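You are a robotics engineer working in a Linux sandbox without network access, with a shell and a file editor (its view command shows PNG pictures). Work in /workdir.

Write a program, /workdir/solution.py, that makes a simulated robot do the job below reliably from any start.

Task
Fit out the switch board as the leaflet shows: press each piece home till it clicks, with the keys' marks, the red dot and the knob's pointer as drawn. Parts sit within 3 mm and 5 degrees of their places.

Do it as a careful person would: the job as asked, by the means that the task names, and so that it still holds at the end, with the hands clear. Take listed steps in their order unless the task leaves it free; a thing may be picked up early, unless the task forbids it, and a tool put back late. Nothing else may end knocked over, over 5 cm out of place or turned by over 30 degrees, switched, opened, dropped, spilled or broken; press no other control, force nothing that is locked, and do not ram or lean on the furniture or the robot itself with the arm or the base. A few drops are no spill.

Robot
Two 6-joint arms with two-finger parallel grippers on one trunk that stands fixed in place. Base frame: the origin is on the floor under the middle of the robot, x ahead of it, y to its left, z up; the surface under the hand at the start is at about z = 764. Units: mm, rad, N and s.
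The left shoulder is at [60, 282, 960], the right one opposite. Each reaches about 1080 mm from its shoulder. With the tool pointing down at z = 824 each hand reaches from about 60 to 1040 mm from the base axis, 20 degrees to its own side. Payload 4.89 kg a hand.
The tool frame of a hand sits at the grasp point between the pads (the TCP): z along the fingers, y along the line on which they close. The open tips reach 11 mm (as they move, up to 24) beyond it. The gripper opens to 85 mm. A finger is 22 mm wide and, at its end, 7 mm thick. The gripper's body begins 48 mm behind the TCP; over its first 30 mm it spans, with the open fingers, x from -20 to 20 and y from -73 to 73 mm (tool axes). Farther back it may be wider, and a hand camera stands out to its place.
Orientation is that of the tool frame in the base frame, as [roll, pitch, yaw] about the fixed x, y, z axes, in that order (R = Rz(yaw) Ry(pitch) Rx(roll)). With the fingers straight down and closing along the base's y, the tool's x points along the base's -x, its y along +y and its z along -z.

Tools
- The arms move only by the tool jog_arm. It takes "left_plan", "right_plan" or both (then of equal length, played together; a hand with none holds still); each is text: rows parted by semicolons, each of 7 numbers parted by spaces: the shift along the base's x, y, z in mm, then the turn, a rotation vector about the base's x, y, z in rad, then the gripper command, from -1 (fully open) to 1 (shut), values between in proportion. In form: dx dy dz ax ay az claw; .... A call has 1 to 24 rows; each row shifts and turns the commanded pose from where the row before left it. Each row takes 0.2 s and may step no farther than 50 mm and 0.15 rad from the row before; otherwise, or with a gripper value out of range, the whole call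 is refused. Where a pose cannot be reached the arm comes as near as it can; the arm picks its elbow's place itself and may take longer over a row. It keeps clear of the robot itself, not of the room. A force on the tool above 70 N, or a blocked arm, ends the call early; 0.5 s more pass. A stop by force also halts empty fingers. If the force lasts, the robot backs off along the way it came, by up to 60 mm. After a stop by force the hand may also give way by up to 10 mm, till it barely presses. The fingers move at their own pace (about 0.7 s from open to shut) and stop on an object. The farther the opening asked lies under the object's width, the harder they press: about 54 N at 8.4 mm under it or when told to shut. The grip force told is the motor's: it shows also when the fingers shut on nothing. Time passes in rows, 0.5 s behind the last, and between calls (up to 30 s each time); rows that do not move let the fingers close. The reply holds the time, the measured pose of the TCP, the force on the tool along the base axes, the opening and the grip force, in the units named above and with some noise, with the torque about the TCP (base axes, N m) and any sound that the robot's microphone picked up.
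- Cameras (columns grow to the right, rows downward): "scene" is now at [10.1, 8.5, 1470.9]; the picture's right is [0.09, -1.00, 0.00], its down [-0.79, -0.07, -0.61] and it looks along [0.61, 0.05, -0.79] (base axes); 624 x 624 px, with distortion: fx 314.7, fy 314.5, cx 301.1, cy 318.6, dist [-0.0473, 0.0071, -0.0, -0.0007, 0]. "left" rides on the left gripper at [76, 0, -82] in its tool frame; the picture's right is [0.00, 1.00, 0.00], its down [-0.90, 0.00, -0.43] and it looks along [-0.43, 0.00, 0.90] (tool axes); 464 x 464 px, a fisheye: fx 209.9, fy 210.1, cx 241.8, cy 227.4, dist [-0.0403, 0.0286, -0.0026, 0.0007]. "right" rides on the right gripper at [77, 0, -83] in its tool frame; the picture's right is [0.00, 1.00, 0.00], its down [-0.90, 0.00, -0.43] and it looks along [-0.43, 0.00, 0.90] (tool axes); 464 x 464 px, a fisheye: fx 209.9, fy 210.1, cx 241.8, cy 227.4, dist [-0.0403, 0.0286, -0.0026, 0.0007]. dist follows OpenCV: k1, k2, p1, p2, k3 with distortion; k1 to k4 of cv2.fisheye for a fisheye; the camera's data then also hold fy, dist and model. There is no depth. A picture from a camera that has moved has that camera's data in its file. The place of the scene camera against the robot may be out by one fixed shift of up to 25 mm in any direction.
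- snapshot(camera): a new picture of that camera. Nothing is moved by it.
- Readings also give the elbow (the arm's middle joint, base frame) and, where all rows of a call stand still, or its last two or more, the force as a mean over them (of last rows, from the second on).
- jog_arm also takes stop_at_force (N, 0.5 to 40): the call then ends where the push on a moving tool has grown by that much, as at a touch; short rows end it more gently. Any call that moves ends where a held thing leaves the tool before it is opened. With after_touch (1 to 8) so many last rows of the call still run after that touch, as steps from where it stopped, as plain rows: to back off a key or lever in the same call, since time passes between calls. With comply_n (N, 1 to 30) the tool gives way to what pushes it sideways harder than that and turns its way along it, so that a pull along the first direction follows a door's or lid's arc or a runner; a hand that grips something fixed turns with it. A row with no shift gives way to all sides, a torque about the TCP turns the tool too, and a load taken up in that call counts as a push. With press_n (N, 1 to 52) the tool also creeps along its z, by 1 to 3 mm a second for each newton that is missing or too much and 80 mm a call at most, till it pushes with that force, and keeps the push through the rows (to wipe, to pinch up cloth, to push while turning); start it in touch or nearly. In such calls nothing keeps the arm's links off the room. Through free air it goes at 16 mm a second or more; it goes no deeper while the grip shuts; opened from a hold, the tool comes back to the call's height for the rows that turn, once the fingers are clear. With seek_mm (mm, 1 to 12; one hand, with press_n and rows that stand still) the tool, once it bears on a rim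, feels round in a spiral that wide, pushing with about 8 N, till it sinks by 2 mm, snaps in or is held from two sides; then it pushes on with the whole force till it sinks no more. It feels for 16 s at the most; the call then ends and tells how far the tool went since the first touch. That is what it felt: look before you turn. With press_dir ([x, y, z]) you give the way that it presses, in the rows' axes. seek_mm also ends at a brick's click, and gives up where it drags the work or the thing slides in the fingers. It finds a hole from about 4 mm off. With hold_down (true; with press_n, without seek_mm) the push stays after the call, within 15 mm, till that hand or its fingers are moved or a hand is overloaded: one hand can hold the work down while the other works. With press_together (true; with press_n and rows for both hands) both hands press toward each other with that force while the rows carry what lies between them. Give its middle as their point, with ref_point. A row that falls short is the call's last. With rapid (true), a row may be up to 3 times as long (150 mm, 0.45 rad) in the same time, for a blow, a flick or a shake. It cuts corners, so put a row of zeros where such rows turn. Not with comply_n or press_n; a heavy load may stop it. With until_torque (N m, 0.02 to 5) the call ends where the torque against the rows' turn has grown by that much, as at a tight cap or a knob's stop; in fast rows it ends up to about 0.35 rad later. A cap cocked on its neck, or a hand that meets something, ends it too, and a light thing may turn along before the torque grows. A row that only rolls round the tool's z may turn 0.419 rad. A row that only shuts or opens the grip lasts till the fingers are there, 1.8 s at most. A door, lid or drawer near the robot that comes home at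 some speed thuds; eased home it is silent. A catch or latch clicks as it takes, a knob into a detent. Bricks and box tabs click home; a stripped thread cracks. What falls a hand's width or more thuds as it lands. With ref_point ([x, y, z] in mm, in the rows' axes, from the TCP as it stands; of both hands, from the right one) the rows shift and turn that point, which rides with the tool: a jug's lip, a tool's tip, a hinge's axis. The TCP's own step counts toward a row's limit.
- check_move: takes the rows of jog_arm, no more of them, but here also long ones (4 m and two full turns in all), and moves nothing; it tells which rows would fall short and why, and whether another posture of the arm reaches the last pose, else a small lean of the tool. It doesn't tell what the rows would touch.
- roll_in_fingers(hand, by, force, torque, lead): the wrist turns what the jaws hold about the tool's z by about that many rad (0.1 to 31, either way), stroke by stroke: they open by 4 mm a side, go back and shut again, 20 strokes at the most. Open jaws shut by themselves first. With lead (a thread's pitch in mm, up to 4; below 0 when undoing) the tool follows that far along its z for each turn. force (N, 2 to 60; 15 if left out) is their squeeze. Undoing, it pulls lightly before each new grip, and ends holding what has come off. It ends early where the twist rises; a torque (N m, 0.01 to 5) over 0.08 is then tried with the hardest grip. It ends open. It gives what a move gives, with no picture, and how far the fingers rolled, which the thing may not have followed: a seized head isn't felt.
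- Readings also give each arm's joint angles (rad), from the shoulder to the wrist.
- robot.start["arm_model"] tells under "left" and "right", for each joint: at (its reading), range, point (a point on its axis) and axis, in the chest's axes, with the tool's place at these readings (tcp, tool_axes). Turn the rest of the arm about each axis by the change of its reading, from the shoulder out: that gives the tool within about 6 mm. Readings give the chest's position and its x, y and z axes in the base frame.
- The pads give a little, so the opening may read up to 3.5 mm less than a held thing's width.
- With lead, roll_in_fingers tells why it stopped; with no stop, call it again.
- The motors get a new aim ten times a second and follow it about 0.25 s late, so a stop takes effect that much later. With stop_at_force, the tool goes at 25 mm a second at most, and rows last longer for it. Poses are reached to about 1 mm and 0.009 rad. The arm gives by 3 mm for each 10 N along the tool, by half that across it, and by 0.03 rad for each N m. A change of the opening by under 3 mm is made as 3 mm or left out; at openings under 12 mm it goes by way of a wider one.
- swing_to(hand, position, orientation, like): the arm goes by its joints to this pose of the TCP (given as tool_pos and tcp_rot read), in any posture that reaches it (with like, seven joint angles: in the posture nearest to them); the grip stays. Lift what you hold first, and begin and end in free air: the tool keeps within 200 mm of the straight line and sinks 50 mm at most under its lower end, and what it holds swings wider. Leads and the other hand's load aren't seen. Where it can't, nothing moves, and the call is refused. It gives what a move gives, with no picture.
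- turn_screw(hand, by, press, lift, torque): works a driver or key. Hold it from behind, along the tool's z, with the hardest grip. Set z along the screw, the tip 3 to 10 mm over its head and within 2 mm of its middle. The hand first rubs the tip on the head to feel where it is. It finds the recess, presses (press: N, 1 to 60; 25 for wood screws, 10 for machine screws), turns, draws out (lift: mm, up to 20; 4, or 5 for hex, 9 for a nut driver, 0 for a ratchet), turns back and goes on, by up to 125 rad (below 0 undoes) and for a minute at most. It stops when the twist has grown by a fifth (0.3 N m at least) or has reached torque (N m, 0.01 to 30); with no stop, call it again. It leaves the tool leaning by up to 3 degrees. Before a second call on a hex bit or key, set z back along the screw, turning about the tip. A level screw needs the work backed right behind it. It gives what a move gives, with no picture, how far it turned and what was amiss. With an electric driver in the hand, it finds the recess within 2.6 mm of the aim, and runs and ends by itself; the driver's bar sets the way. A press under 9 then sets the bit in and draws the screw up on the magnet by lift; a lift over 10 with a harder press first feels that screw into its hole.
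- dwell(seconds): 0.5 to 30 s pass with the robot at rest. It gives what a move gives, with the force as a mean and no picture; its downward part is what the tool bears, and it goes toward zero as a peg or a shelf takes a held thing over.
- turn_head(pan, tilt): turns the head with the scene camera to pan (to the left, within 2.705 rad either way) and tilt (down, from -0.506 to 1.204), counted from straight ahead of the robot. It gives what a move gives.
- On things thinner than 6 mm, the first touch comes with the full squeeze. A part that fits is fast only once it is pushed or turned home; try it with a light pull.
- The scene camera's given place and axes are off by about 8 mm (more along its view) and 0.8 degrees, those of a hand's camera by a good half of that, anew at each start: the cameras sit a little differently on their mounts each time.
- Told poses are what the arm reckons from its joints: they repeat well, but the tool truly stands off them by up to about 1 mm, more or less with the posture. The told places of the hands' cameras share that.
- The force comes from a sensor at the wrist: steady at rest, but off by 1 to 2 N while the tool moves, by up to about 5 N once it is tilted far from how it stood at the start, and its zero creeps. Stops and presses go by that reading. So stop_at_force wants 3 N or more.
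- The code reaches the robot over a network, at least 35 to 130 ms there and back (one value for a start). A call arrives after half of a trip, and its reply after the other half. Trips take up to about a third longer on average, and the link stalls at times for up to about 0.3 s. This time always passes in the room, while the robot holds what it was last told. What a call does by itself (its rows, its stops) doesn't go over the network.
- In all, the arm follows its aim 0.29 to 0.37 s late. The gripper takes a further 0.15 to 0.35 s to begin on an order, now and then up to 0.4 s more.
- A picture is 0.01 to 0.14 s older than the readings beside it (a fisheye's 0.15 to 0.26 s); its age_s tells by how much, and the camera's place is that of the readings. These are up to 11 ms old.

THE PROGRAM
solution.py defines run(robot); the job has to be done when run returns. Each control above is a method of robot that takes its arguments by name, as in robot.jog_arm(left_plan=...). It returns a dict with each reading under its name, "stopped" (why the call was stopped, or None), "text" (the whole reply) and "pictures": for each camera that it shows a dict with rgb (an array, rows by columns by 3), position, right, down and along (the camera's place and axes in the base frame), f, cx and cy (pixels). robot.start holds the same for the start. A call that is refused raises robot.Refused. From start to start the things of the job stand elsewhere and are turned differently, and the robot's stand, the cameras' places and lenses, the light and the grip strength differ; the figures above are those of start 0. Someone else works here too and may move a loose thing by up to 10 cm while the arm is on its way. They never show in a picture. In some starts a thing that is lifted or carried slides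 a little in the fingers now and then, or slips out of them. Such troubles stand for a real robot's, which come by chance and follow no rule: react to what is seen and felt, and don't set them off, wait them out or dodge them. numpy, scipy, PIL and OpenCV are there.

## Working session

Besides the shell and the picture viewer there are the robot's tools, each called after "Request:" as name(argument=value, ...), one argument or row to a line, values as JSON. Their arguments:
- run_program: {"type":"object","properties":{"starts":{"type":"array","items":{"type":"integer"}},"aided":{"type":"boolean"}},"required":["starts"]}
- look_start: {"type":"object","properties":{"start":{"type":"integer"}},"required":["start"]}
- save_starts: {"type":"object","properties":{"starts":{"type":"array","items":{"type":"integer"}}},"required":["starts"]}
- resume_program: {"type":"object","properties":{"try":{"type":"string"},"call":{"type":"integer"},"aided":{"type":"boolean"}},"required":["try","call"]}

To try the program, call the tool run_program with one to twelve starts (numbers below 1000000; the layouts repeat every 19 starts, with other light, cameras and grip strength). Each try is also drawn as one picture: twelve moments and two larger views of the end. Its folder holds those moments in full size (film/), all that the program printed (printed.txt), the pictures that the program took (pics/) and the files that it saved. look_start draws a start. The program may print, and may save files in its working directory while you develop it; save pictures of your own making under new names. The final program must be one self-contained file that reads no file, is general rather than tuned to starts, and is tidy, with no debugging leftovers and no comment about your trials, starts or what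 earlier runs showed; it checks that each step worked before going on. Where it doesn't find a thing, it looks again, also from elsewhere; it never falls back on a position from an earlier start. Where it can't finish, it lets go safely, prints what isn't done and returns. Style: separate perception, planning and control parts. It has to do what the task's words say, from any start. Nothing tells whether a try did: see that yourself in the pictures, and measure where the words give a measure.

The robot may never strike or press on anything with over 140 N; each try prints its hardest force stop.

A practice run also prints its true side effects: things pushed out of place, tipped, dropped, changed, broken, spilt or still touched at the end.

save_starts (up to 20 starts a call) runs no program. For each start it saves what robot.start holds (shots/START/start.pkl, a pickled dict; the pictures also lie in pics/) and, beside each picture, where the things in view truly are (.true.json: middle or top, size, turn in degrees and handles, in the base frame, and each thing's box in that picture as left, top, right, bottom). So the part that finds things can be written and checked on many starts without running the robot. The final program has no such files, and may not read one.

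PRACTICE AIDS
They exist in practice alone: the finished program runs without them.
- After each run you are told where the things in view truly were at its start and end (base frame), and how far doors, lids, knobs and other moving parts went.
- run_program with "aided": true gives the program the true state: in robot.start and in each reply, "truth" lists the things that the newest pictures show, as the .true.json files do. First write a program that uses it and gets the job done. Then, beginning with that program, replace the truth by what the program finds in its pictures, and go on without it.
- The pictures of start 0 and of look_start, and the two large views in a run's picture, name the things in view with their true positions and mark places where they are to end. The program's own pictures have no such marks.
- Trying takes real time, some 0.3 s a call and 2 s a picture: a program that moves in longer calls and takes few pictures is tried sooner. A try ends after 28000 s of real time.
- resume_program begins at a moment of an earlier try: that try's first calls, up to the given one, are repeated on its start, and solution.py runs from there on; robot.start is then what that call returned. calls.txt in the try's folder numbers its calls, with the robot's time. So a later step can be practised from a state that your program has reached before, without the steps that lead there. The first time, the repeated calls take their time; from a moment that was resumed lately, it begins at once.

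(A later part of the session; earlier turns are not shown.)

```bash
cd /workdir && cat src/c_perception.py
```

```text
# =============================================================================
# Perception
# =============================================================================

class View:
    """A picture with its camera, and the grippers that may stand in it as (shape, pose) pairs, its own first."""

    def __init__(self, picture, mount=None, hands=()):
        axes = np.c_[picture["right"], picture["down"], picture["along"]]
        self.told = pose(Rotation.from_matrix(axes).as_matrix(), picture["position"])
        self.pose = self.told if mount is None else self.told @ mount
        self.focal = np.array([picture["f"], picture.get("fy", picture["f"])])
        self.middle = np.array([picture["cx"], picture["cy"]])
        self.distortion = np.r_[picture.get("dist", []), np.zeros(5)]
        self.fisheye = picture.get("model") == "fisheye"
        self.image = np.asarray(picture["rgb"], np.float32) / 255
        self.hands = list(hands)
        self.evidence = None

    @property
    def eye(self):
        return self.pose[:3, 3]

    def project(self, points, camera=None):
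        camera = self.pose if camera is None else camera
        local = (points - camera[:3, 3]) @ camera[:3, :3]
        flat, depth, k = local[..., :2], local[..., 2:], self.distortion
        if self.fisheye:
            radius = np.sqrt(flat[..., :1] ** 2 + flat[..., 1:] ** 2) + 1e-9
            angle = np.minimum(np.arctan2(radius, depth), 1.5)
            a2 = angle * angle
            flat = flat * (angle * (1 + a2 * (k[0] + a2 * (k[1] + a2 * (k[2] + a2 * k[3])))) / radius)
        else:
            flat = np.clip(flat / np.maximum(depth, 1e-3), -2, 2)
            r2 = (flat * flat).sum(-1, keepdims=True)
            skew = k[[3, 2]]
            flat = flat * (1 + r2 * (k[0] + r2 * (k[1] + r2 * k[4])) + 2 * (flat @ skew)[..., None]) + r2 * skew
        return flat * self.focal + self.middle

    @property
    def rays(self):
        """For every second pixel of a fisheye, the direction in which it looks, in the camera's axes."""
        rows, columns = self.image.shape[:2]
        flat = (np.mgrid[0.5:columns:2, 0.5:rows:2].T - self.middle) / self.focal
        radius = np.linalg.norm(flat, axis=2, keepdims=True)
        angles = np.linspace(0, 1.5, 200)
        radii = angles * np.polyval(np.r_[self.distortion[3::-1], 1], angles ** 2)
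        angle = np.interp(radius, np.maximum.accumulate(radii), angles)
        return np.dstack([unit(flat) * np.sin(angle), np.cos(angle)])

    @cached_property
    def field(self):
        """The pixels that the lens covers."""
        rows, columns = self.image.shape[:2]
        inside = np.zeros((rows, columns), np.uint8)
        inside[4:-4, 4:-4] = 1
        if self.fisheye:
            v, u = np.mgrid[:rows, :columns]
            lit = ndimage.binary_fill_holes(cv2.blur(self.image.max(2), (5, 5)) > 0.05)
            near = np.hypot(u - self.middle[0], v - self.middle[1]) < 0.44 * columns
            inside &= cv2.erode((lit | near).astype(np.uint8), np.ones((11, 11), np.uint8))
        return inside

    @cached_property
    def covered(self):
        """The pixels on or next to a gripper."""
        covered = np.zeros_like(self.field)
        for shape, tool in self.hands:
            for solid in shape.solids:
                if ((apply(tool, solid.points) - self.eye) @ self.pose[:3, 2]).min() > 0:
                    self.paint(covered, solid, tool, 1)
        if self.hands:
            covered[int(self.middle[1] + 0.62 * self.focal[1]):] = 1
        return cv2.dilate(covered, np.ones((9, 9), np.uint8))

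    @cached_property
    def clear(self):
        return self.field * (1 - self.covered)

    def paint(self, canvas, solid, where, value):
        """Fill in the outline of a solid."""
        if solid.rim is None:
            corners = solid.points[solid.hull.vertices]
            t = np.linspace(0, 1, 9)[:, None, None, None]
            solid.rim = (corners[:, None] * t + corners[None] * (1 - t)).reshape(-1, 3)
        outline = cv2.convexHull(np.int32(self.project(apply(where, solid.rim)) * 8))
        cv2.fillConvexPoly(canvas, outline, value, shift=3)

    def sample(self, image, pixels, mode=cv2.INTER_LINEAR):
        pixels = np.asarray(pixels, np.float32)
        count = pixels.size // 2
        padded = np.zeros((-(-max(count, 1) // 1024) * 1024, 2), np.float32)
        padded[:count] = pixels.reshape(-1, 2)
        values = cv2.remap(image, padded.reshape(-1, 1024, 2), None, mode)
        return values.reshape(-1, *image.shape[2:])[:count].reshape(pixels.shape[:-1] + image.shape[2:])

    def shows(self, points, others=(), held=False):
        """Which points are in plain sight; others are (shape, pose) pairs that may hide them."""
        seen = self.sample(self.field if held else self.clear, self.project(points), cv2.INTER_NEAREST) > 0
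        if len(points) == 0:
            return seen
        if held:
            others = [*others, *self.hands]
        middle = points.mean(0)
        spread, sight = np.linalg.norm(points - middle, axis=1).max(), unit(self.eye - middle)
        for shape, where in others:
            aside = apply(where, shape.centre) - middle
            if np.linalg.norm(aside - sight * max(aside @ sight, 0)) < spread + shape.reach:
                local = inverse(where)
                seen &= ~shape.hides(apply(local, points), apply(local, self.eye), margin=0.7)
        return seen


# ----- colours ---------------------------------------------------------------

def tone_and_hue(rgb):
    red, green, blue = np.moveaxis(np.log(np.minimum(rgb, 1) + np.float32(0.04)), -1, 0)
    return (red + green + blue) / 3, red - green, blue - green


def colour_chance(values, colour, gain):
    """How well a colour of the palette explains pixels with given tones and hues."""
    tone, warmth, blueness = values
    scatter_w, scatter_b, shades = PALETTE[colour]
    tones = np.linspace(-3.3, 0.1, 86)
    grain = (0.003 / np.exp(tones)) ** 2
    known, known_w, known_b = tone_and_hue(ndimage.zoom(np.array(shades) / 255, (4, 1), order=1) * gain)
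    beyond = np.maximum(np.maximum(known[0] - tones, tones - known[-1]), 0)
    spread_w, spread_b = np.sqrt(scatter_w ** 2 + grain), np.sqrt(scatter_b ** 2 + grain)
    peak = np.exp(-(beyond / 0.25) ** 2) / (spread_w * spread_b * (known[-1] - known[0] + 0.5))
    table = np.float32([np.interp(tones, known, known_w), np.interp(tones, known, known_b), spread_w, spread_b, peak])
    table = table[:, np.rint((tone - tones[0]) / (tones[1] - tones[0])).astype(np.intp)]
    misfit = ((warmth - table[0]) / table[2]) ** 2 + ((blueness - table[1]) / table[3]) ** 2
    return table[4] / (1 + misfit / 6) ** 4


def backdrop(view, bench):
    """The colour that each pixel would show of the bare table and board."""
    rays = view.rays @ view.pose[:3, :3].T
    labels, nearest = np.full(rays.shape[:2], UNKNOWN, np.int8), np.full(rays.shape[:2], np.inf)
    for solids, where in (([TABLE_TOP, *FURNITURE, *COVER.solids], bench.board), (LEAFLET.solids, bench.leaflet)):
        eye, local = apply(inverse(where), view.eye), rays @ where[:3, :3]
        for solid in solids:
            low, high = ((bound - eye) / local for bound in (solid.points.min(0), solid.points.max(0)))
            enter, leave = np.minimum(low, high).max(2), np.maximum(low, high).min(2)
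            hit = (enter < leave) & (leave > 0) & (enter < nearest)
            labels[hit], nearest[hit] = solid.colour, enter[hit]
    return cv2.resize(labels, view.image.shape[1::-1], interpolation=cv2.INTER_NEAREST)


def light_gain(view, labels):
    """How much brighter than in the palette a view shows things, in each channel."""
    gains, weights = [np.full(3, 0.3)], [1e-3]
    for colour, (middle, steadiness) in MIDDLE_TONES.items():
        pixels = view.image[(labels == colour) & (view.clear > 0)][::5]
        if len(pixels) > 150:
            shade = np.median(pixels[:, 1]) + 0.01
            median = shade * np.median((pixels + 0.01) / (pixels[:, 1:2] + 0.01), axis=0) - 0.01
            if median.max() < 0.95:
                gains.append(np.log(np.maximum(median, 0.01) * 255 / middle))
                weights.append(steadiness * min(len(pixels), 600))
    return np.exp(np.average(gains, axis=0, weights=weights))


def weigh_colours(view, bench):
    """Note in a view how much better each part's colour explains each pixel than what is known to be there."""
    labels = backdrop(view, bench)
    gain = light_gain(view, labels)
    values = tone_and_hue(cv2.GaussianBlur(view.image, (0, 0), 0.6))
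    chances = np.array([colour_chance(values, colour, gain) for colour in range(len(PALETTE))])
    expected = np.uint8([labels == colour for colour in range(len(PALETTE))])
    expected[WOOD] |= expected[WALNUT]
    expected[PLATE] |= expected[PIT]
    expected[DARK] = view.covered
    for part in bench.fitted:
        for solid in part.kind.shape.solids:
            view.paint(expected[solid.colour], solid, part.where, 1)
    ground = np.max([chance * cv2.dilate(area, np.ones((7, 7), np.uint8)) for chance, area in zip(chances, expected)], 0)
    chances = chances[:WOOD] + 1.5
    rivals = 0.3 * np.maximum(np.log(chances / chances.max(0)), -5)
    evidence = np.minimum(np.log(chances / (ground + 3)), np.where(labels == UNKNOWN, 0.4, 2))
    evidence = np.clip(evidence + rivals, -2, 2)
    evidence[CREAM] += 1.1 * np.isin(labels, (PLATE, PIT))     # china hardly differs from the plate
    view.evidence = np.minimum(evidence, 2).astype(np.float16) * view.field


# ----- edges -----------------------------------------------------------------

@dataclass
class Marks:
    """Points of a shape, each with the line in a picture on which it was found."""
    points: np.ndarray
    pixels: np.ndarray
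    normals: np.ndarray
    weights: np.ndarray


def expected_edges(view, shape, where, others, held):
    """Visible edge samples: points, their outward directions, outline flags, pixels and pixel normals."""
    points, along, out, outline = shape.visible_edges(apply(inverse(where), view.eye))
    seen = view.shows(apply(where, points), others, held)
    points, along, out, outline = points[seen], along[seen], out[seen], outline[seen]
    pixels, ahead, beside = view.project(apply(where, [points, points + 0.5 * along, points + 0.5 * out]))
    normals = unit((ahead - pixels)[:, ::-1] * (-1, 1))
    normals *= np.where(((beside - pixels) * normals).sum(1) < 0, -1, 1)[:, None]
    return points, out, outline, pixels, normals


def sharp_marks(view, shape, where, radius, others=(), held=False):
    """Find each edge as a peak of the picture's gradient within a radius of pixels."""
    points, _, outline, pixels, normals = expected_edges(view, shape, where, others, held)
    steps = np.arange(-np.ceil(2 * radius) - 2, np.ceil(2 * radius) + 2.5) / 2
    along = np.array([-0.8, 0, 0.8])[:, None, None, None] * (normals[:, None, ::-1] * (-1, 1))
    profile = view.sample(view.image, pixels[:, None] + steps[:, None] * normals[:, None] + along,
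                          cv2.INTER_CUBIC).mean(0)
    slope = np.linalg.norm(profile[:, 2:] - profile[:, :-2], axis=2)
    peak = (slope[:, 1:-1] >= slope[:, :-2]) & (slope[:, 1:-1] >= slope[:, 2:])
    merit = peak * np.sqrt(slope[:, 1:-1]) * np.exp(-(steps[2:-2] / radius) ** 2)
    best, rows = merit.argmax(1), np.arange(len(points))
    before, top, after = (slope[rows, best + k] for k in range(3))
    offset = steps[best + 2] + 0.25 * (before - after) / np.minimum(before - 2 * top + after, -1e-9)
    found = merit.max(1) > 0
    weights = found * np.clip((top - 0.025) / 0.08, 0, 1) * np.where(outline, 1.0, 0.5)
    return Marks(points, pixels + np.where(found, offset, 0)[:, None] * normals, normals, weights)


def colour_marks(view, shape, where, radius, others=(), held=False):
    """Find each edge between two colours as the place where one gives way to the other."""
    points, out, _, pixels, normals = expected_edges(view, shape, where, others, held)
    eye = apply(inverse(where), view.eye)
    inner, outer = (shape.colour_along(points + 0.7 * side * out, eye) for side in (-1, 1))
    use = (inner != outer) & (inner >= 0) & (inner != CHROME)
    points, pixels, normals, inner, outer = points[use], pixels[use], normals[use], inner[use], outer[use]
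    steps = np.arange(-np.ceil(radius) - 1.5, np.ceil(radius) + 2)
    spots = np.rint(pixels[:, None] + steps[:, None] * normals[:, None]).astype(int)
    u, v = np.clip(spots, 0, np.array(view.image.shape[1::-1]) - 1).transpose(2, 0, 1)
    behind = np.where(outer[:, None] < 0, 0, view.evidence[outer[:, None], v, u])
    gain = np.cumsum(np.clip(view.evidence[inner[:, None], v, u] - behind, -1.5, 1.5), axis=1)
    places = steps[:-1] + 0.5
    merit = gain[:, :-1] - 1.5 * (places / radius) ** 2
    chance = np.exp(merit - merit.max(1, keepdims=True))
    chance /= chance.sum(1, keepdims=True)
    offset = chance @ places
    top = gain[np.arange(len(points)), merit.argmax(1)]
    stepped = np.clip(np.minimum(top - np.minimum(gain.min(1), 0), top - gain[:, -1] + 1) / 2.5, 0.15, 1)
    weights = stepped / (1 + 0.5 * (chance @ places ** 2 - offset ** 2))
    return Marks(points, pixels + offset[:, None] * normals, normals, weights)


def linearise(view, marks, where):
    """How far marks lie from their lines, and how that changes as the pose is nudged."""
    points = apply(where, marks.points)
    pixels = view.project(points + np.r_[[(0, 0, 0)], 0.1 * np.eye(3)][:, None])
    gaps = ((pixels - marks.pixels) * marks.normals).sum(2)
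    slope = (gaps[1:] - gaps[0]).T / 0.1
    return gaps[0], np.c_[slope, np.cross(points - where[:3, 3], slope)]


def stiffness(shift, rotation, axes=np.eye(3)):
    """The information matrix of a pose that is known to within given spreads along given axes."""
    both = np.kron(np.eye(2), axes)
    return both @ np.diag(1 / np.r_[np.ones(3) * shift, np.ones(3) * rotation] ** 2) @ both.T


COARSE = ((colour_marks, 9), (colour_marks, 7), (colour_marks, 5), (colour_marks, 4), (colour_marks, 3))
FINE = ((sharp_marks, 2.2), (sharp_marks, 1.6), (sharp_marks, 1.2))
WIDE = ((sharp_marks, 7), (sharp_marks, 4.5), (sharp_marks, 3)) + FINE


def fit_pose(shape, start, views, stages, others=(), prior=None, held=False):
    """Move a shape till its edges lie on those in the views; a prior is a pose and its stiffness."""
    where, damping = start, stiffness(6.0, 0.3)
    for finder, radius in stages:
        marks = [finder(view, shape, where, radius, others, held) for view in views]
        lines = [linearise(view, m, where) for view, m in zip(views, marks)]
        gaps, slopes = (np.concatenate([line[k] for line in lines]) for k in range(2))
        weights = np.concatenate([m.weights for m in marks]) / max(1.0, radius / 2.5) ** 2
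        hold, pull = damping, np.zeros(6)
        if prior is not None:
            hold, pull = hold + prior[1], prior[1] @ offset_between(where, prior[0])
        step = np.zeros(6)
        for width in (0.9, 0.6, 0.45, 0.35, 0.35):
            trust = weights / (1 + ((gaps + slopes @ step) / (width * radius)) ** 2) ** 2
            step = np.linalg.solve(slopes.T @ (trust[:, None] * slopes) + hold, pull - slopes.T @ (trust * gaps))
        where = nudged(where, step)
    return where


def edge_support(shape, where, views, others=(), held=False):
    """The share of a shape's visible edges that the views bear out, and how many there are."""
    found, count = 0.0, 0
    for view in views:
        marks = sharp_marks(view, shape, where, 1.5, others, held)
        gaps = linearise(view, marks, where)[0]
        found += (np.minimum(2 * marks.weights, 1) * np.exp(-(gaps / 0.8) ** 2)).sum()
        count += len(gaps)
    return found / max(count, 1), count


# ----- the board -------------------------------------------------------------

def level_grid(where, xs, ys, level):
    """Points of a level plane, in rows along x and columns along y."""
    x, y = np.meshgrid(xs, ys, indexing="ij")
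    return apply(where, np.dstack([x, y, np.full(x.shape, level)]))


def spot_board(view, middle, reach, yaws):
    """The pose at which the cover plate's pattern best matches a view, and how well it does."""
    cell = 2.0
    flat = level_grid(np.eye(4), np.arange(-78, 79, cell), np.arange(-118, 119, cell), 0.02)
    pattern = COVER.colour_along(flat.reshape(-1, 3), 1e5 * Z) == PLATE
    pattern = cv2.blur(pattern.reshape(flat.shape[:2]).astype(np.float32), (2, 2), anchor=(0, 0))
    xs, ys = np.arange(-reach - 78, reach + 79, cell), np.arange(-reach - 118, reach + 119, cell)
    best = (None, -1.0)
    for yaw in yaws:
        around = pose(turn(yaw * Z), middle)
        seen = view.sample(view.image[..., 1], view.project(level_grid(around, xs, ys, 0)))
        match = cv2.matchTemplate(seen, pattern, cv2.TM_CCOEFF_NORMED)
        i, j = np.unravel_index(match.argmax(), match.shape)
        if match[i, j] > best[1]:
            best = (around @ pose(None, (i * cell - reach, j * cell - reach, 0)), float(match[i, j]))
    return best


def yaw_of(p):
    return float(np.arctan2(p[1, 0], p[0, 0]))


def calibrate(views, board):
    """From views of the bare plate: the camera's offset on its mount, the board's pose, the misfit in pixels."""
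    sightings = []
    for view in views:
        where, match = spot_board(view, board[:3, 3], 40, yaw_of(board) + np.radians([-2, 0, 2]))
        where = fit_pose(COVER, where, [view], WIDE)
        support, count = edge_support(COVER, where, [view])
        if support > 0.5 and count > 120:
            sightings.append((view, sharp_marks(view, COVER, where, 1.2)))
    if len(sightings) < 3:
        return None

    def unpack(x):
        return nudged(np.eye(4), x[:6]), nudged(board, np.r_[x[6:9], 0, 0, x[9]])

    def gaps(x):
        mount, where = unpack(x)
        return np.concatenate([((view.project(apply(where, m.points), view.told @ mount) - m.pixels)
                                * m.normals).sum(1)[m.weights > 0.4] for view, m in sightings])

    def misfit(x):
        return np.r_[gaps(x), x[:3] / 3, x[3:6] / 0.008, 2 * x[8]]

    x = least_squares(misfit, np.zeros(10), x_scale="jac").x
    x = least_squares(misfit, x, x_scale="jac", loss="soft_l1", f_scale=0.5).x
    return (*unpack(x), float(np.median(np.abs(gaps(x)))))


def spot_leaflet(view, board):
    """The leaflet's pose behind the board: the stretch of its plane that is printed on and has a border at each end."""
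    cell = 3.0
    ys, heights = np.meshgrid(np.arange(-480, 481, cell), np.arange(15, 250, cell))
    face = apply(board, np.dstack([200 + 0.5 * heights, ys, TABLE_LEVEL + heights]))
    tone = tone_and_hue(view.sample(view.image, view.project(face)))[0]
    half = int(LEAFLET_WIDTH / 2 / cell)
    printed = ndimage.uniform_filter1d(np.minimum(np.abs(np.diff(tone, axis=0)), 0.06).mean(0), 2 * half)
    border = np.median((np.roll(tone, -2, axis=1) - np.roll(tone, 2, axis=1))[len(tone) // 2:], axis=0)
    border = np.clip(border, -0.15, 0.15)
    score = printed + 0.01 * (np.roll(border, half) - np.roll(border, -half))
    return board @ pose(None, (0, ys[0, half + score[half:-half].argmax()], 0))


def track_board(view, board, others):
    """The board's pose as one view shows it, or None if it is nowhere near the given one."""
    spread = stiffness((4.0, 4.0, 0.6), (0.0005, 0.0005, 0.02))
    best, most = None, 0.35
    for shift in itertools.product((0, -7, 7), (0, -7, 7), (0,)):
        start = shifted(board, shift)
        where = fit_pose(COVER, start, [view], WIDE, others, (start, spread))
        support, count = edge_support(COVER, where, [view], others)
        if support > most and count > 50:
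            best, most = where, support
        if most > 0.6:
            break
    return best
```

```bash
cd /workdir && cat src/c_search.py
```

```text
# ----- the parts -------------------------------------------------------------

@dataclass(eq=False)
class Sighting:
    """A part as the pictures show it."""
    kind: Kind
    where: np.ndarray
    explained: float = 0.0     # colour evidence, summed over the area that the part shows
    fill: float = 0.0          # the same for each unit of that area, -2 to 2
    support: float = 0.0       # the share of its edges that were found
    leak: float = 0.0          # the share of its outline beyond which its colour goes on
    marked: float = 0.0        # above 0 where its marks show as they should, below where they are missing

    @property
    def centre(self):
        return apply(self.where, self.kind.shape.centre)

    @property
    def merit(self):
        return self.explained * (0.3 + self.support) * (1 - self.leak) * (1 + 0.6 * self.marked)

    @property
    def fitness(self):
        """Like the merit, for one known part, but of use also where its colour does not stand out."""
        return self.support + 0.25 * self.fill + 0.5 * self.marked - 0.5 * self.leak

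    @property
    def credible(self):
        return self.fill > 0.5 and self.support > 0.33 + max(self.leak - 0.1, 0)

    @property
    def body(self):
        return self.kind.shape, self.where


class Bench:
    """What is known of the board, the leaflet and the parts."""

    def __init__(self, board, leaflet):
        self.board, self.leaflet = board, leaflet
        self.loose = []
        self.filled = []

    def seat_pose(self, seat):
        return self.board @ pose(None, seat.position)

    @property
    def fitted(self):
        return [Sighting(seat.kind, self.seat_pose(seat)) for seat in self.filled]

    def note_filled(self, seat):
        self.filled.append(seat)
        self.loose = [s for s in self.loose if not overlaps(s, [self.fitted[-1].body])]

    def missing(self, kind):
        return sum(seat.kind is kind and seat not in self.filled for seat in SEATS)

    def parts(self, without=None):
        return [s.body for s in self.fitted + self.loose if s is not without]

    def screens(self, without=None):
        """What may hide a part from a camera."""
        return [(FIXTURE, self.board)] + self.parts(without)

    def obstacles(self, without=None):
        return [(GROUND, self.board), (LEAFLET, self.leaflet)] + self.parts(without)

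    @property
    def safe_level(self):
        """The height above which a hand and its load move freely."""
        tops = [apply(where, shape.corners)[:, 2].max() for shape, where in self.parts()]
        return max([self.board[2, 3] + 22] + tops) + 18

    def level_over(self, seat):
        """The same with a part standing in a seat, home or not."""
        return max(self.safe_level, apply(self.seat_pose(seat), seat.kind.shape.corners)[:, 2].max() + 18)


def evidence_at(view, colours, points):
    u, v = np.clip(np.rint(view.project(points)).astype(int), 0, np.array(view.image.shape[1::-1]) - 1).T
    return view.evidence[colours, v, u].astype(float)


@lru_cache(maxsize=None)
def mark_samples(kind):
    """Points on a part's marks and on the face around them, their normal, and the step in colour between the two."""
    points, normals, _, owner = kind.shape.surface
    samples = []
    for index in range(len(kind.shape.solids) - kind.marks, len(kind.shape.solids)):
        mark = kind.shape.solids[index]
        normal = np.eye(3)[np.ptp(mark.points, axis=0).argmin()]
        normal = normal * np.sign(normal @ (mark.points.mean(0) - kind.shape.centre))
        facing = normals @ normal > 0.9
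        on = points[facing & (owner == index)]
        on = 0.75 * on + 0.25 * on.mean(0)
        apart = np.linalg.norm(points[:, None] - on, axis=2).min(1)
        around = facing & (owner != index) & (apart > 2.5) & (apart < 5.5)
        shades = [PALETTE[colour][2] for colour in (mark.colour, kind.shape.colours[owner[around][0]])]
        step = np.subtract(*(tone_and_hue(np.array(s[len(s) // 2]) / 255) for s in shades)) * (1, 2, 2)
        samples.append((on, points[around], normal, step * (1, 2, 2) / (step @ step)))
    return samples


def mark_contrast(kind, where, views, others, held):
    """How clearly a part's marks stand out where they should: 0.5 at best, below 0 where they are missing."""
    total, weight = 0.0, 0.25
    for view, (on, around, normal, step) in itertools.product(views, mark_samples(kind)):
        on, around = apply(where, on), apply(where, around)
        facing = unit(view.eye - on[0]) @ where[:3, :3] @ normal
        if facing > 0.25:
            hiding = [*others, (kind.shape, shifted(where, -0.9 * where[:3, :3] @ normal))]
            on, around = (p[view.shows(p, hiding, held)] for p in (on, around))
            if len(on) > 3 and len(around) > 5:
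                inner, outer = (np.array(tone_and_hue(view.sample(view.image, view.project(p)))) for p in (on, around))
                total += facing * np.clip((inner.mean(1) - np.median(outer, axis=1)) @ step - 0.2, -0.25, 0.5)
                weight += facing
    return total / weight


def appraise(kind, where, views, others=(), held=False):
    """How well a part at a pose agrees with the views."""
    total, area, leaks = 0.0, 1e-6, [[]]
    for view in views:
        eye = apply(inverse(where), view.eye)
        points, colours, areas = kind.shape.visible_surface(eye)
        seen = view.shows(apply(where, points), others, held)
        total += areas[seen] @ evidence_at(view, colours[seen], apply(where, points[seen]))
        area += areas[seen].sum()
        points, _, out, _ = kind.shape.visible_edges(eye)
        inner, beyond = kind.shape.colour_along(points - out, eye), points + 3 * out
        rim = (inner >= 0) & (kind.shape.colour_along(beyond, eye) < 0) & view.shows(apply(where, beyond), others, held)
        leaks.append(evidence_at(view, inner[rim], apply(where, beyond[rim])) > 0.5)
    leaks = np.concatenate(leaks)
    return Sighting(kind, where, total / len(views), total / area,
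                    edge_support(kind.shape, where, views, others, held)[0], leaks.sum() / max(len(leaks), 1),
                    mark_contrast(kind, where, views, others, held))


def spiral_directions(count):
    k = np.arange(count) + 0.5
    z, angle = 1 - 2 * k / count, k * np.pi * (3 - np.sqrt(5))
    return np.c_[np.sqrt(1 - z * z) * np.cos(angle), np.sqrt(1 - z * z) * np.sin(angle), z]


SIGHT_LINES = spiral_directions(160)


@lru_cache(maxsize=None)
def templates(kind, count=80):
    """For each line of sight: points spread over what a part shows, their colours, the area of each."""
    rows = []
    for line in SIGHT_LINES:
        points, colours, areas = kind.shape.visible_surface(kind.shape.centre + 200 * line)
        order = np.argsort(colours + np.random.default_rng(0).random(len(colours)))
        chosen = order[np.searchsorted(np.cumsum(areas[order]), (np.arange(count) + 0.5) * areas.sum() / count)]
        rows.append((points[chosen] - kind.shape.centre, colours[chosen], areas.sum() / count))
    return [np.array(column) for column in zip(*rows)]


def template_scores(kind, rotations, centres, shifts, views):
    """The colour evidence for a part turned by each rotation about each centre and moved by each shift."""
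    points, colours, areas = templates(kind)
    scores = np.zeros((len(rotations), len(shifts)), np.float32)
    middle = centres.mean(0)
    for view in views:
        rows, columns = view.image.shape[:2]
        line = (np.einsum("nij,ni->nj", rotations, view.eye - centres) @ SIGHT_LINES.T).argmax(1)
        pixels = np.rint(view.project(points[line] @ rotations.transpose(0, 2, 1) + centres[:, None])).astype(np.int32)
        moves = np.rint(view.project(middle + shifts) - view.project(middle)).astype(np.int32)
        index = ((colours[line] * rows + pixels[..., 1]) * columns + pixels[..., 0]).astype(np.int32)
        evidence = (view.evidence * view.clear).astype(np.float32).ravel()
        for k, (du, dv) in enumerate(moves):
            scores[:, k] += evidence.take(index + (dv * columns + du), mode="clip").sum(1) * areas[line]
    return scores / len(views)


@lru_cache(maxsize=None)
def resting_turns(kind, tilted):
    """The ways in which a part can lie on a level top, or else lean on an edge."""
    downs = [-Z, Z, X] + ([] if kind.round else [Y]) + ([-Y, -X] if kind.symmetry == 1 else [])
    leans = [np.eye(3)] + [turn(0.4 * turn(k * np.pi / 3 * Z) @ X) for k in range(6 * tilted)]
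    turns = []
    for down in downs:
        repeats = (kind.symmetry or 18) if down[2] else 1
        turns += [lean @ turn(yaw * Z) @ levelling(down, -Z) for lean in leans
                  for yaw in np.arange(18 // repeats) * np.pi / 9]
    return np.array(turns)


def levels_under(board, spot, radius):
    """The heights of the tops that lie within a radius of a spot."""
    local = apply(inverse(board), spot)[:2]
    levels = set()
    for solid in [TABLE_TOP] + FURNITURE:
        low, high = solid.points.min(0), solid.points.max(0)
        inside = np.minimum(local - low[:2], high[:2] - local).min()
        if inside > radius:
            levels = {level for level in levels if level >= WOOD_LEVEL and high[2] < -1}
        if inside > -radius:
            levels.add(high[2])
    return board[2, 3] + np.array(sorted(levels or {TABLE_LEVEL}))


def first_guesses(kind, spot, views, board, count=5):
    """The resting poses near a spot that best match the colours in the views, with their scores."""
    levels = levels_under(board, spot, 22)
    turns = resting_turns(kind, len(levels) > 1)
    heights = -(turns[:, 2] @ (kind.shape.corners - kind.shape.centre).T).min(1)
    steps = np.arange(-12, 13, 4.0)
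    shifts = np.array(list(itertools.product(steps, steps, levels - levels[0])))
    centres = np.c_[np.tile(spot[:2], (len(turns), 1)), levels[0] + heights]
    scores = template_scores(kind, turns, centres, shifts, views)
    best, guesses = scores.max(1), []
    while len(guesses) < count and best.max() > 0:
        k = best.argmax()
        centre = centres[k] + shifts[scores[k].argmax()]
        guesses.append((best[k], pose(turns[k], centre - turns[k] @ kind.shape.centre)))
        best[(turns[:, 2] @ turns[k, 2] > 0.95) & (turns[:, :, 2] @ turns[k, :, 2] > 0.8)] = 0
    return guesses


def look_alikes(kind, where):
    """Poses in which a part has nearly the same outline."""
    if kind is KNOB:
        turns = [flip @ turn(k * np.pi / 12 * Z) for flip in (np.eye(3), turn(np.pi * X)) for k in range(24)]
    elif kind in (REGULATOR, SOCKET):
        turns = [turn(k * np.pi / 2 * Z) for k in range(1, 4 // kind.symmetry)]
    else:
        turns = [turn(np.pi * Z)] if kind.symmetry == 1 else [turn(np.pi * X)] if kind is FUSE else []
    return [where @ pose(t, kind.shape.centre - t @ kind.shape.centre) for t in turns]


def pin_down(kind, start, views, others, stages=COARSE + FINE, spread=None, held=False):
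    """The sighting that is reached from a rough pose; a spread is the stiffness that ties it to that pose."""
    prior = None if spread is None else (start, spread)
    return appraise(kind, fit_pose(kind.shape, start, views, stages, others, prior, held), views, others, held)


def settle_turn(sighting, views, others, spread=None, held=False, doubt=0.0):
    """Choose between the poses that differ only in small marks; a rival has to be fitter by more than a doubt."""
    kind = sighting.kind
    rivals = look_alikes(kind, sighting.where)
    if kind is KNOB:
        rivals = [max(side, key=lambda where: mark_contrast(kind, where, views, others, held))
                  for side in (rivals[:24], rivals[24:])]
    rivals = [pin_down(kind, where, views, others, WIDE[2:], spread, held) for where in rivals]
    best = max(rivals, key=lambda s: s.fitness, default=sighting)
    return best if best.fitness > sighting.fitness + doubt else sighting


def distinct(sightings):
    """The sightings that do not repeat an earlier one."""
    kept = []
    for s in sightings:
        if not any(s.kind is k.kind and np.all(distance_between(s.where, k.where) < np.array([2, 0.1])) for k in kept):
            kept.append(s)
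    return kept


def levelled(sighting, views, others, board):
    """Lay a part flat on the top that is under it, unless the views show that it leans."""
    shape, rotation = sighting.kind.shape, sighting.where[:3, :3]
    axis = rotation[:, np.abs(rotation[2]).argmax()]
    if sighting.kind.round and abs(rotation[2, 2]) < 0.7:
        axis = Z - rotation[:, 2] * rotation[2, 2]
    axis = axis * np.sign(axis[2])
    if angle_between(axis, Z) > 0.35:
        return sighting
    rotation = levelling(axis) @ rotation
    flat = pose(rotation, sighting.centre - rotation @ shape.centre)
    drop = min(levels_under(board, sighting.centre, 15) - apply(flat, shape.corners)[:, 2].min(), key=abs)
    rests = abs(drop) < 6
    flat = pin_down(sighting.kind, shifted(flat, rests * drop * Z), views, others, WIDE[2:],
                    stiffness((5, 5, 0.1 if rests else 5), (0.001, 0.001, 0.2)))
    return flat if flat.merit > 0.94 * sighting.merit else sighting


def overlaps(sighting, bodies):
    """Whether a sighting claims much of the room that other things take up."""
    points, normals = (column[::8] for column in sighting.kind.shape.surface[:2])
    points = apply(sighting.where, points - 2 * normals)
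    return any((shape.depth_inside(apply(inverse(where), points)) > 0).mean() > 0.12 for shape, where in bodies)


def views_of(spot, views, screens, count=3):
    """Views that show the space around a spot from near by and from different sides."""
    probes = spot + np.array(list(itertools.product((-14, 0, 14), (-14, 0, 14), (0, 10))))
    shares = {view: view.shows(probes, screens).mean() for view in views}
    left, chosen = [view for view in views if shares[view] > 0.6], []

    def worth(view):
        apart = min([0.6] + [angle_between(view.eye - spot, c.eye - spot) for c in chosen])
        return shares[view] ** 2 * np.sqrt(apart) / np.linalg.norm(view.eye - spot)

    while left and len(chosen) < count:
        chosen.append(max(left, key=worth))
        left = [view for view in left if angle_between(view.eye - spot, chosen[-1].eye - spot) > 0.2]
    return chosen


def likely_spots(views, board, xs, ys, screens):
    """Places on the table at which all views show the colours of some part, the likeliest first."""
    cell = 4.0
    grid = level_grid(np.eye(4), np.arange(xs[0], xs[1], cell), np.arange(ys[0], ys[1], cell), TABLE_LEVEL)
    for solid in (FURNITURE[0], FURNITURE[-1]):
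        low, high = solid.points.min(0), solid.points.max(0)
        grid[((grid[..., :2] > low[:2]) & (grid[..., :2] < high[:2])).all(2), 2] = high[2]
    points = apply(board, grid + (0, 0, 12)).reshape(-1, 3)
    total, weight = np.zeros(len(points)), np.full(len(points), 1e-3)
    for view in views:
        strongest = np.delete(view.evidence, (CHROME, BRASS), axis=0).max(0).astype(np.float32)
        nearness = view.shows(points, screens) * (200 / np.linalg.norm(points - view.eye, axis=1)) ** 4
        total += nearness * view.sample(np.clip(strongest, 0, 1), view.project(points))
        weight += nearness
    share = ndimage.gaussian_filter((total / weight).reshape(grid.shape[:2]), 7 / cell)
    peaks = np.flatnonzero((share == ndimage.maximum_filter(share, 5)) & (share > 0.4))
    return points[peaks[np.argsort(-share.ravel()[peaks])]]


def identify(spot, views, bench, others):
    """The sighting that best explains what some views show at a spot."""
    board = bench.board
    guesses = sorted(((score, kind, where) for kind in KINDS if bench.missing(kind)
                      for score, where in first_guesses(kind, spot, views, board)), key=lambda guess: -guess[0])
    trials = [pin_down(kind, where, views, others) for score, kind, where in guesses[:7] if score > 0.7 * guesses[0][0]]
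    trials += [pin_down(s.kind, s.where, views, others, WIDE[2:]) for s in bench.loose
               if np.linalg.norm((s.centre - spot)[:2]) < 25]
    trials = [s for s in trials if BOX.depth_inside(apply(inverse(board), [s.centre]))[0] < 1]
    trials = distinct(sorted(trials, key=lambda s: -s.merit))[:5]
    trials = [levelled(settle_turn(s, views, others), views, others, board) for s in trials
              if s.fill > 0.3 and s.merit > 0.6 * trials[0].merit]
    return max(trials, key=lambda s: s.merit, default=None)


def find_parts(views, bench, xs, ys):
    """Sightings of parts that are still wanted, in a region of the board's frame."""
    board, fitted, found = bench.board, bench.fitted, []
    screens = [(BOX, board), (LEAFLET, bench.leaflet)]
    for spot in likely_spots(views, board, xs, ys, screens):
        known = [s.body for s in fitted + found]
        if any(shape.depth_inside(apply(inverse(where), [spot]))[0] > -4 for shape, where in known):
            continue
        near = views_of(spot, views, screens + [s.body for s in fitted])
        if len(near) > 1:
            best = identify(spot, near, bench, [(FIXTURE, board)] + known)
            if best is not None and best.credible and best.centre[2] > board[2, 3] + TABLE_LEVEL + 5:
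                found.append(best)
    kept = []
    for sighting in sorted(found, key=lambda s: -s.merit):
        if not overlaps(sighting, [s.body for s in fitted + kept]):
            kept.append(sighting)
    return kept


def still_there(sighting, view, others):
    """Whether a newer view shows a part where it was sighted, as far as it shows that place."""
    points = apply(sighting.where, sighting.kind.shape.surface[0][::10])
    if view.shows(points, others).mean() < 0.25:
        return True
    seen = pin_down(sighting.kind, sighting.where, [view], others, FINE, stiffness(0.5, 0.02))
    return seen.fill > 0.1 and seen.support > 0.3


def refine(sighting, views, bench):
    """The pose of a part once it is brought into line with closer views."""
    others = bench.screens(sighting)
    better = pin_down(sighting.kind, sighting.where, views, others, FINE)
    return levelled(settle_turn(better, views, others, doubt=0.02), views, others, bench.board).where


def find_held(kind, expected, tool, views, others):
    """A part between the jaws.  It may have slid and turned along the pads from where it is expected."""
    axes = tool[:3, :3]
    along_pads = stiffness((4.0, 1.0, 4.0), (0.04, 0.2, 0.04), axes)
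    centre = apply(expected, kind.shape.centre)
    turns = np.array([turn(angle * axes[:, 1]) @ expected[:3, :3] for angle in np.arange(-0.8, 0.81, 0.1)])
    steps = np.arange(-15, 15.1, 1.5)
    shifts = np.array([x * axes[:, 0] + z * axes[:, 2] for x in steps for z in steps])
    scores = template_scores(kind, turns, np.tile(centre, (len(turns), 1)), shifts, views)
    k, j = np.unravel_index(scores.argmax(), scores.shape)
    guess = pose(turns[k], centre + shifts[j] - turns[k] @ kind.shape.centre)
    trials = [(expected, FINE), (shifted(expected, -4 * Z), WIDE[1:])]
    trials += itertools.product((expected, guess), (WIDE[1:], COARSE[2:] + FINE))
    best = max((pin_down(kind, start, views, others, stages, along_pads, True) for start, stages in trials),
               key=lambda s: s.fitness)
    return settle_turn(best, views, others, along_pads, True, doubt=0.04)


def find_seated(kind, home, views, others, held=False):
    """The part that stands in a seat, home or not, if it is turned as it should be."""
    along = stiffness((0.3, 0.3, 3.0), 0.01)
    seen = max((pin_down(kind, shifted(home, height * Z), views, others, WIDE[2:], along, held)
                for height in (0, 2.5, 5, 8)), key=lambda s: s.support)
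    shift, angle = distance_between(shifted(home, (seen.where[2, 3] - home[2, 3]) * Z), seen.where)
    if seen.support < 0.35 or shift > 2.5 or angle > 0.1:
        return None
    return None if settle_turn(seen, views, others, along, held, 0.05).marked > seen.marked + 0.2 else seen
```

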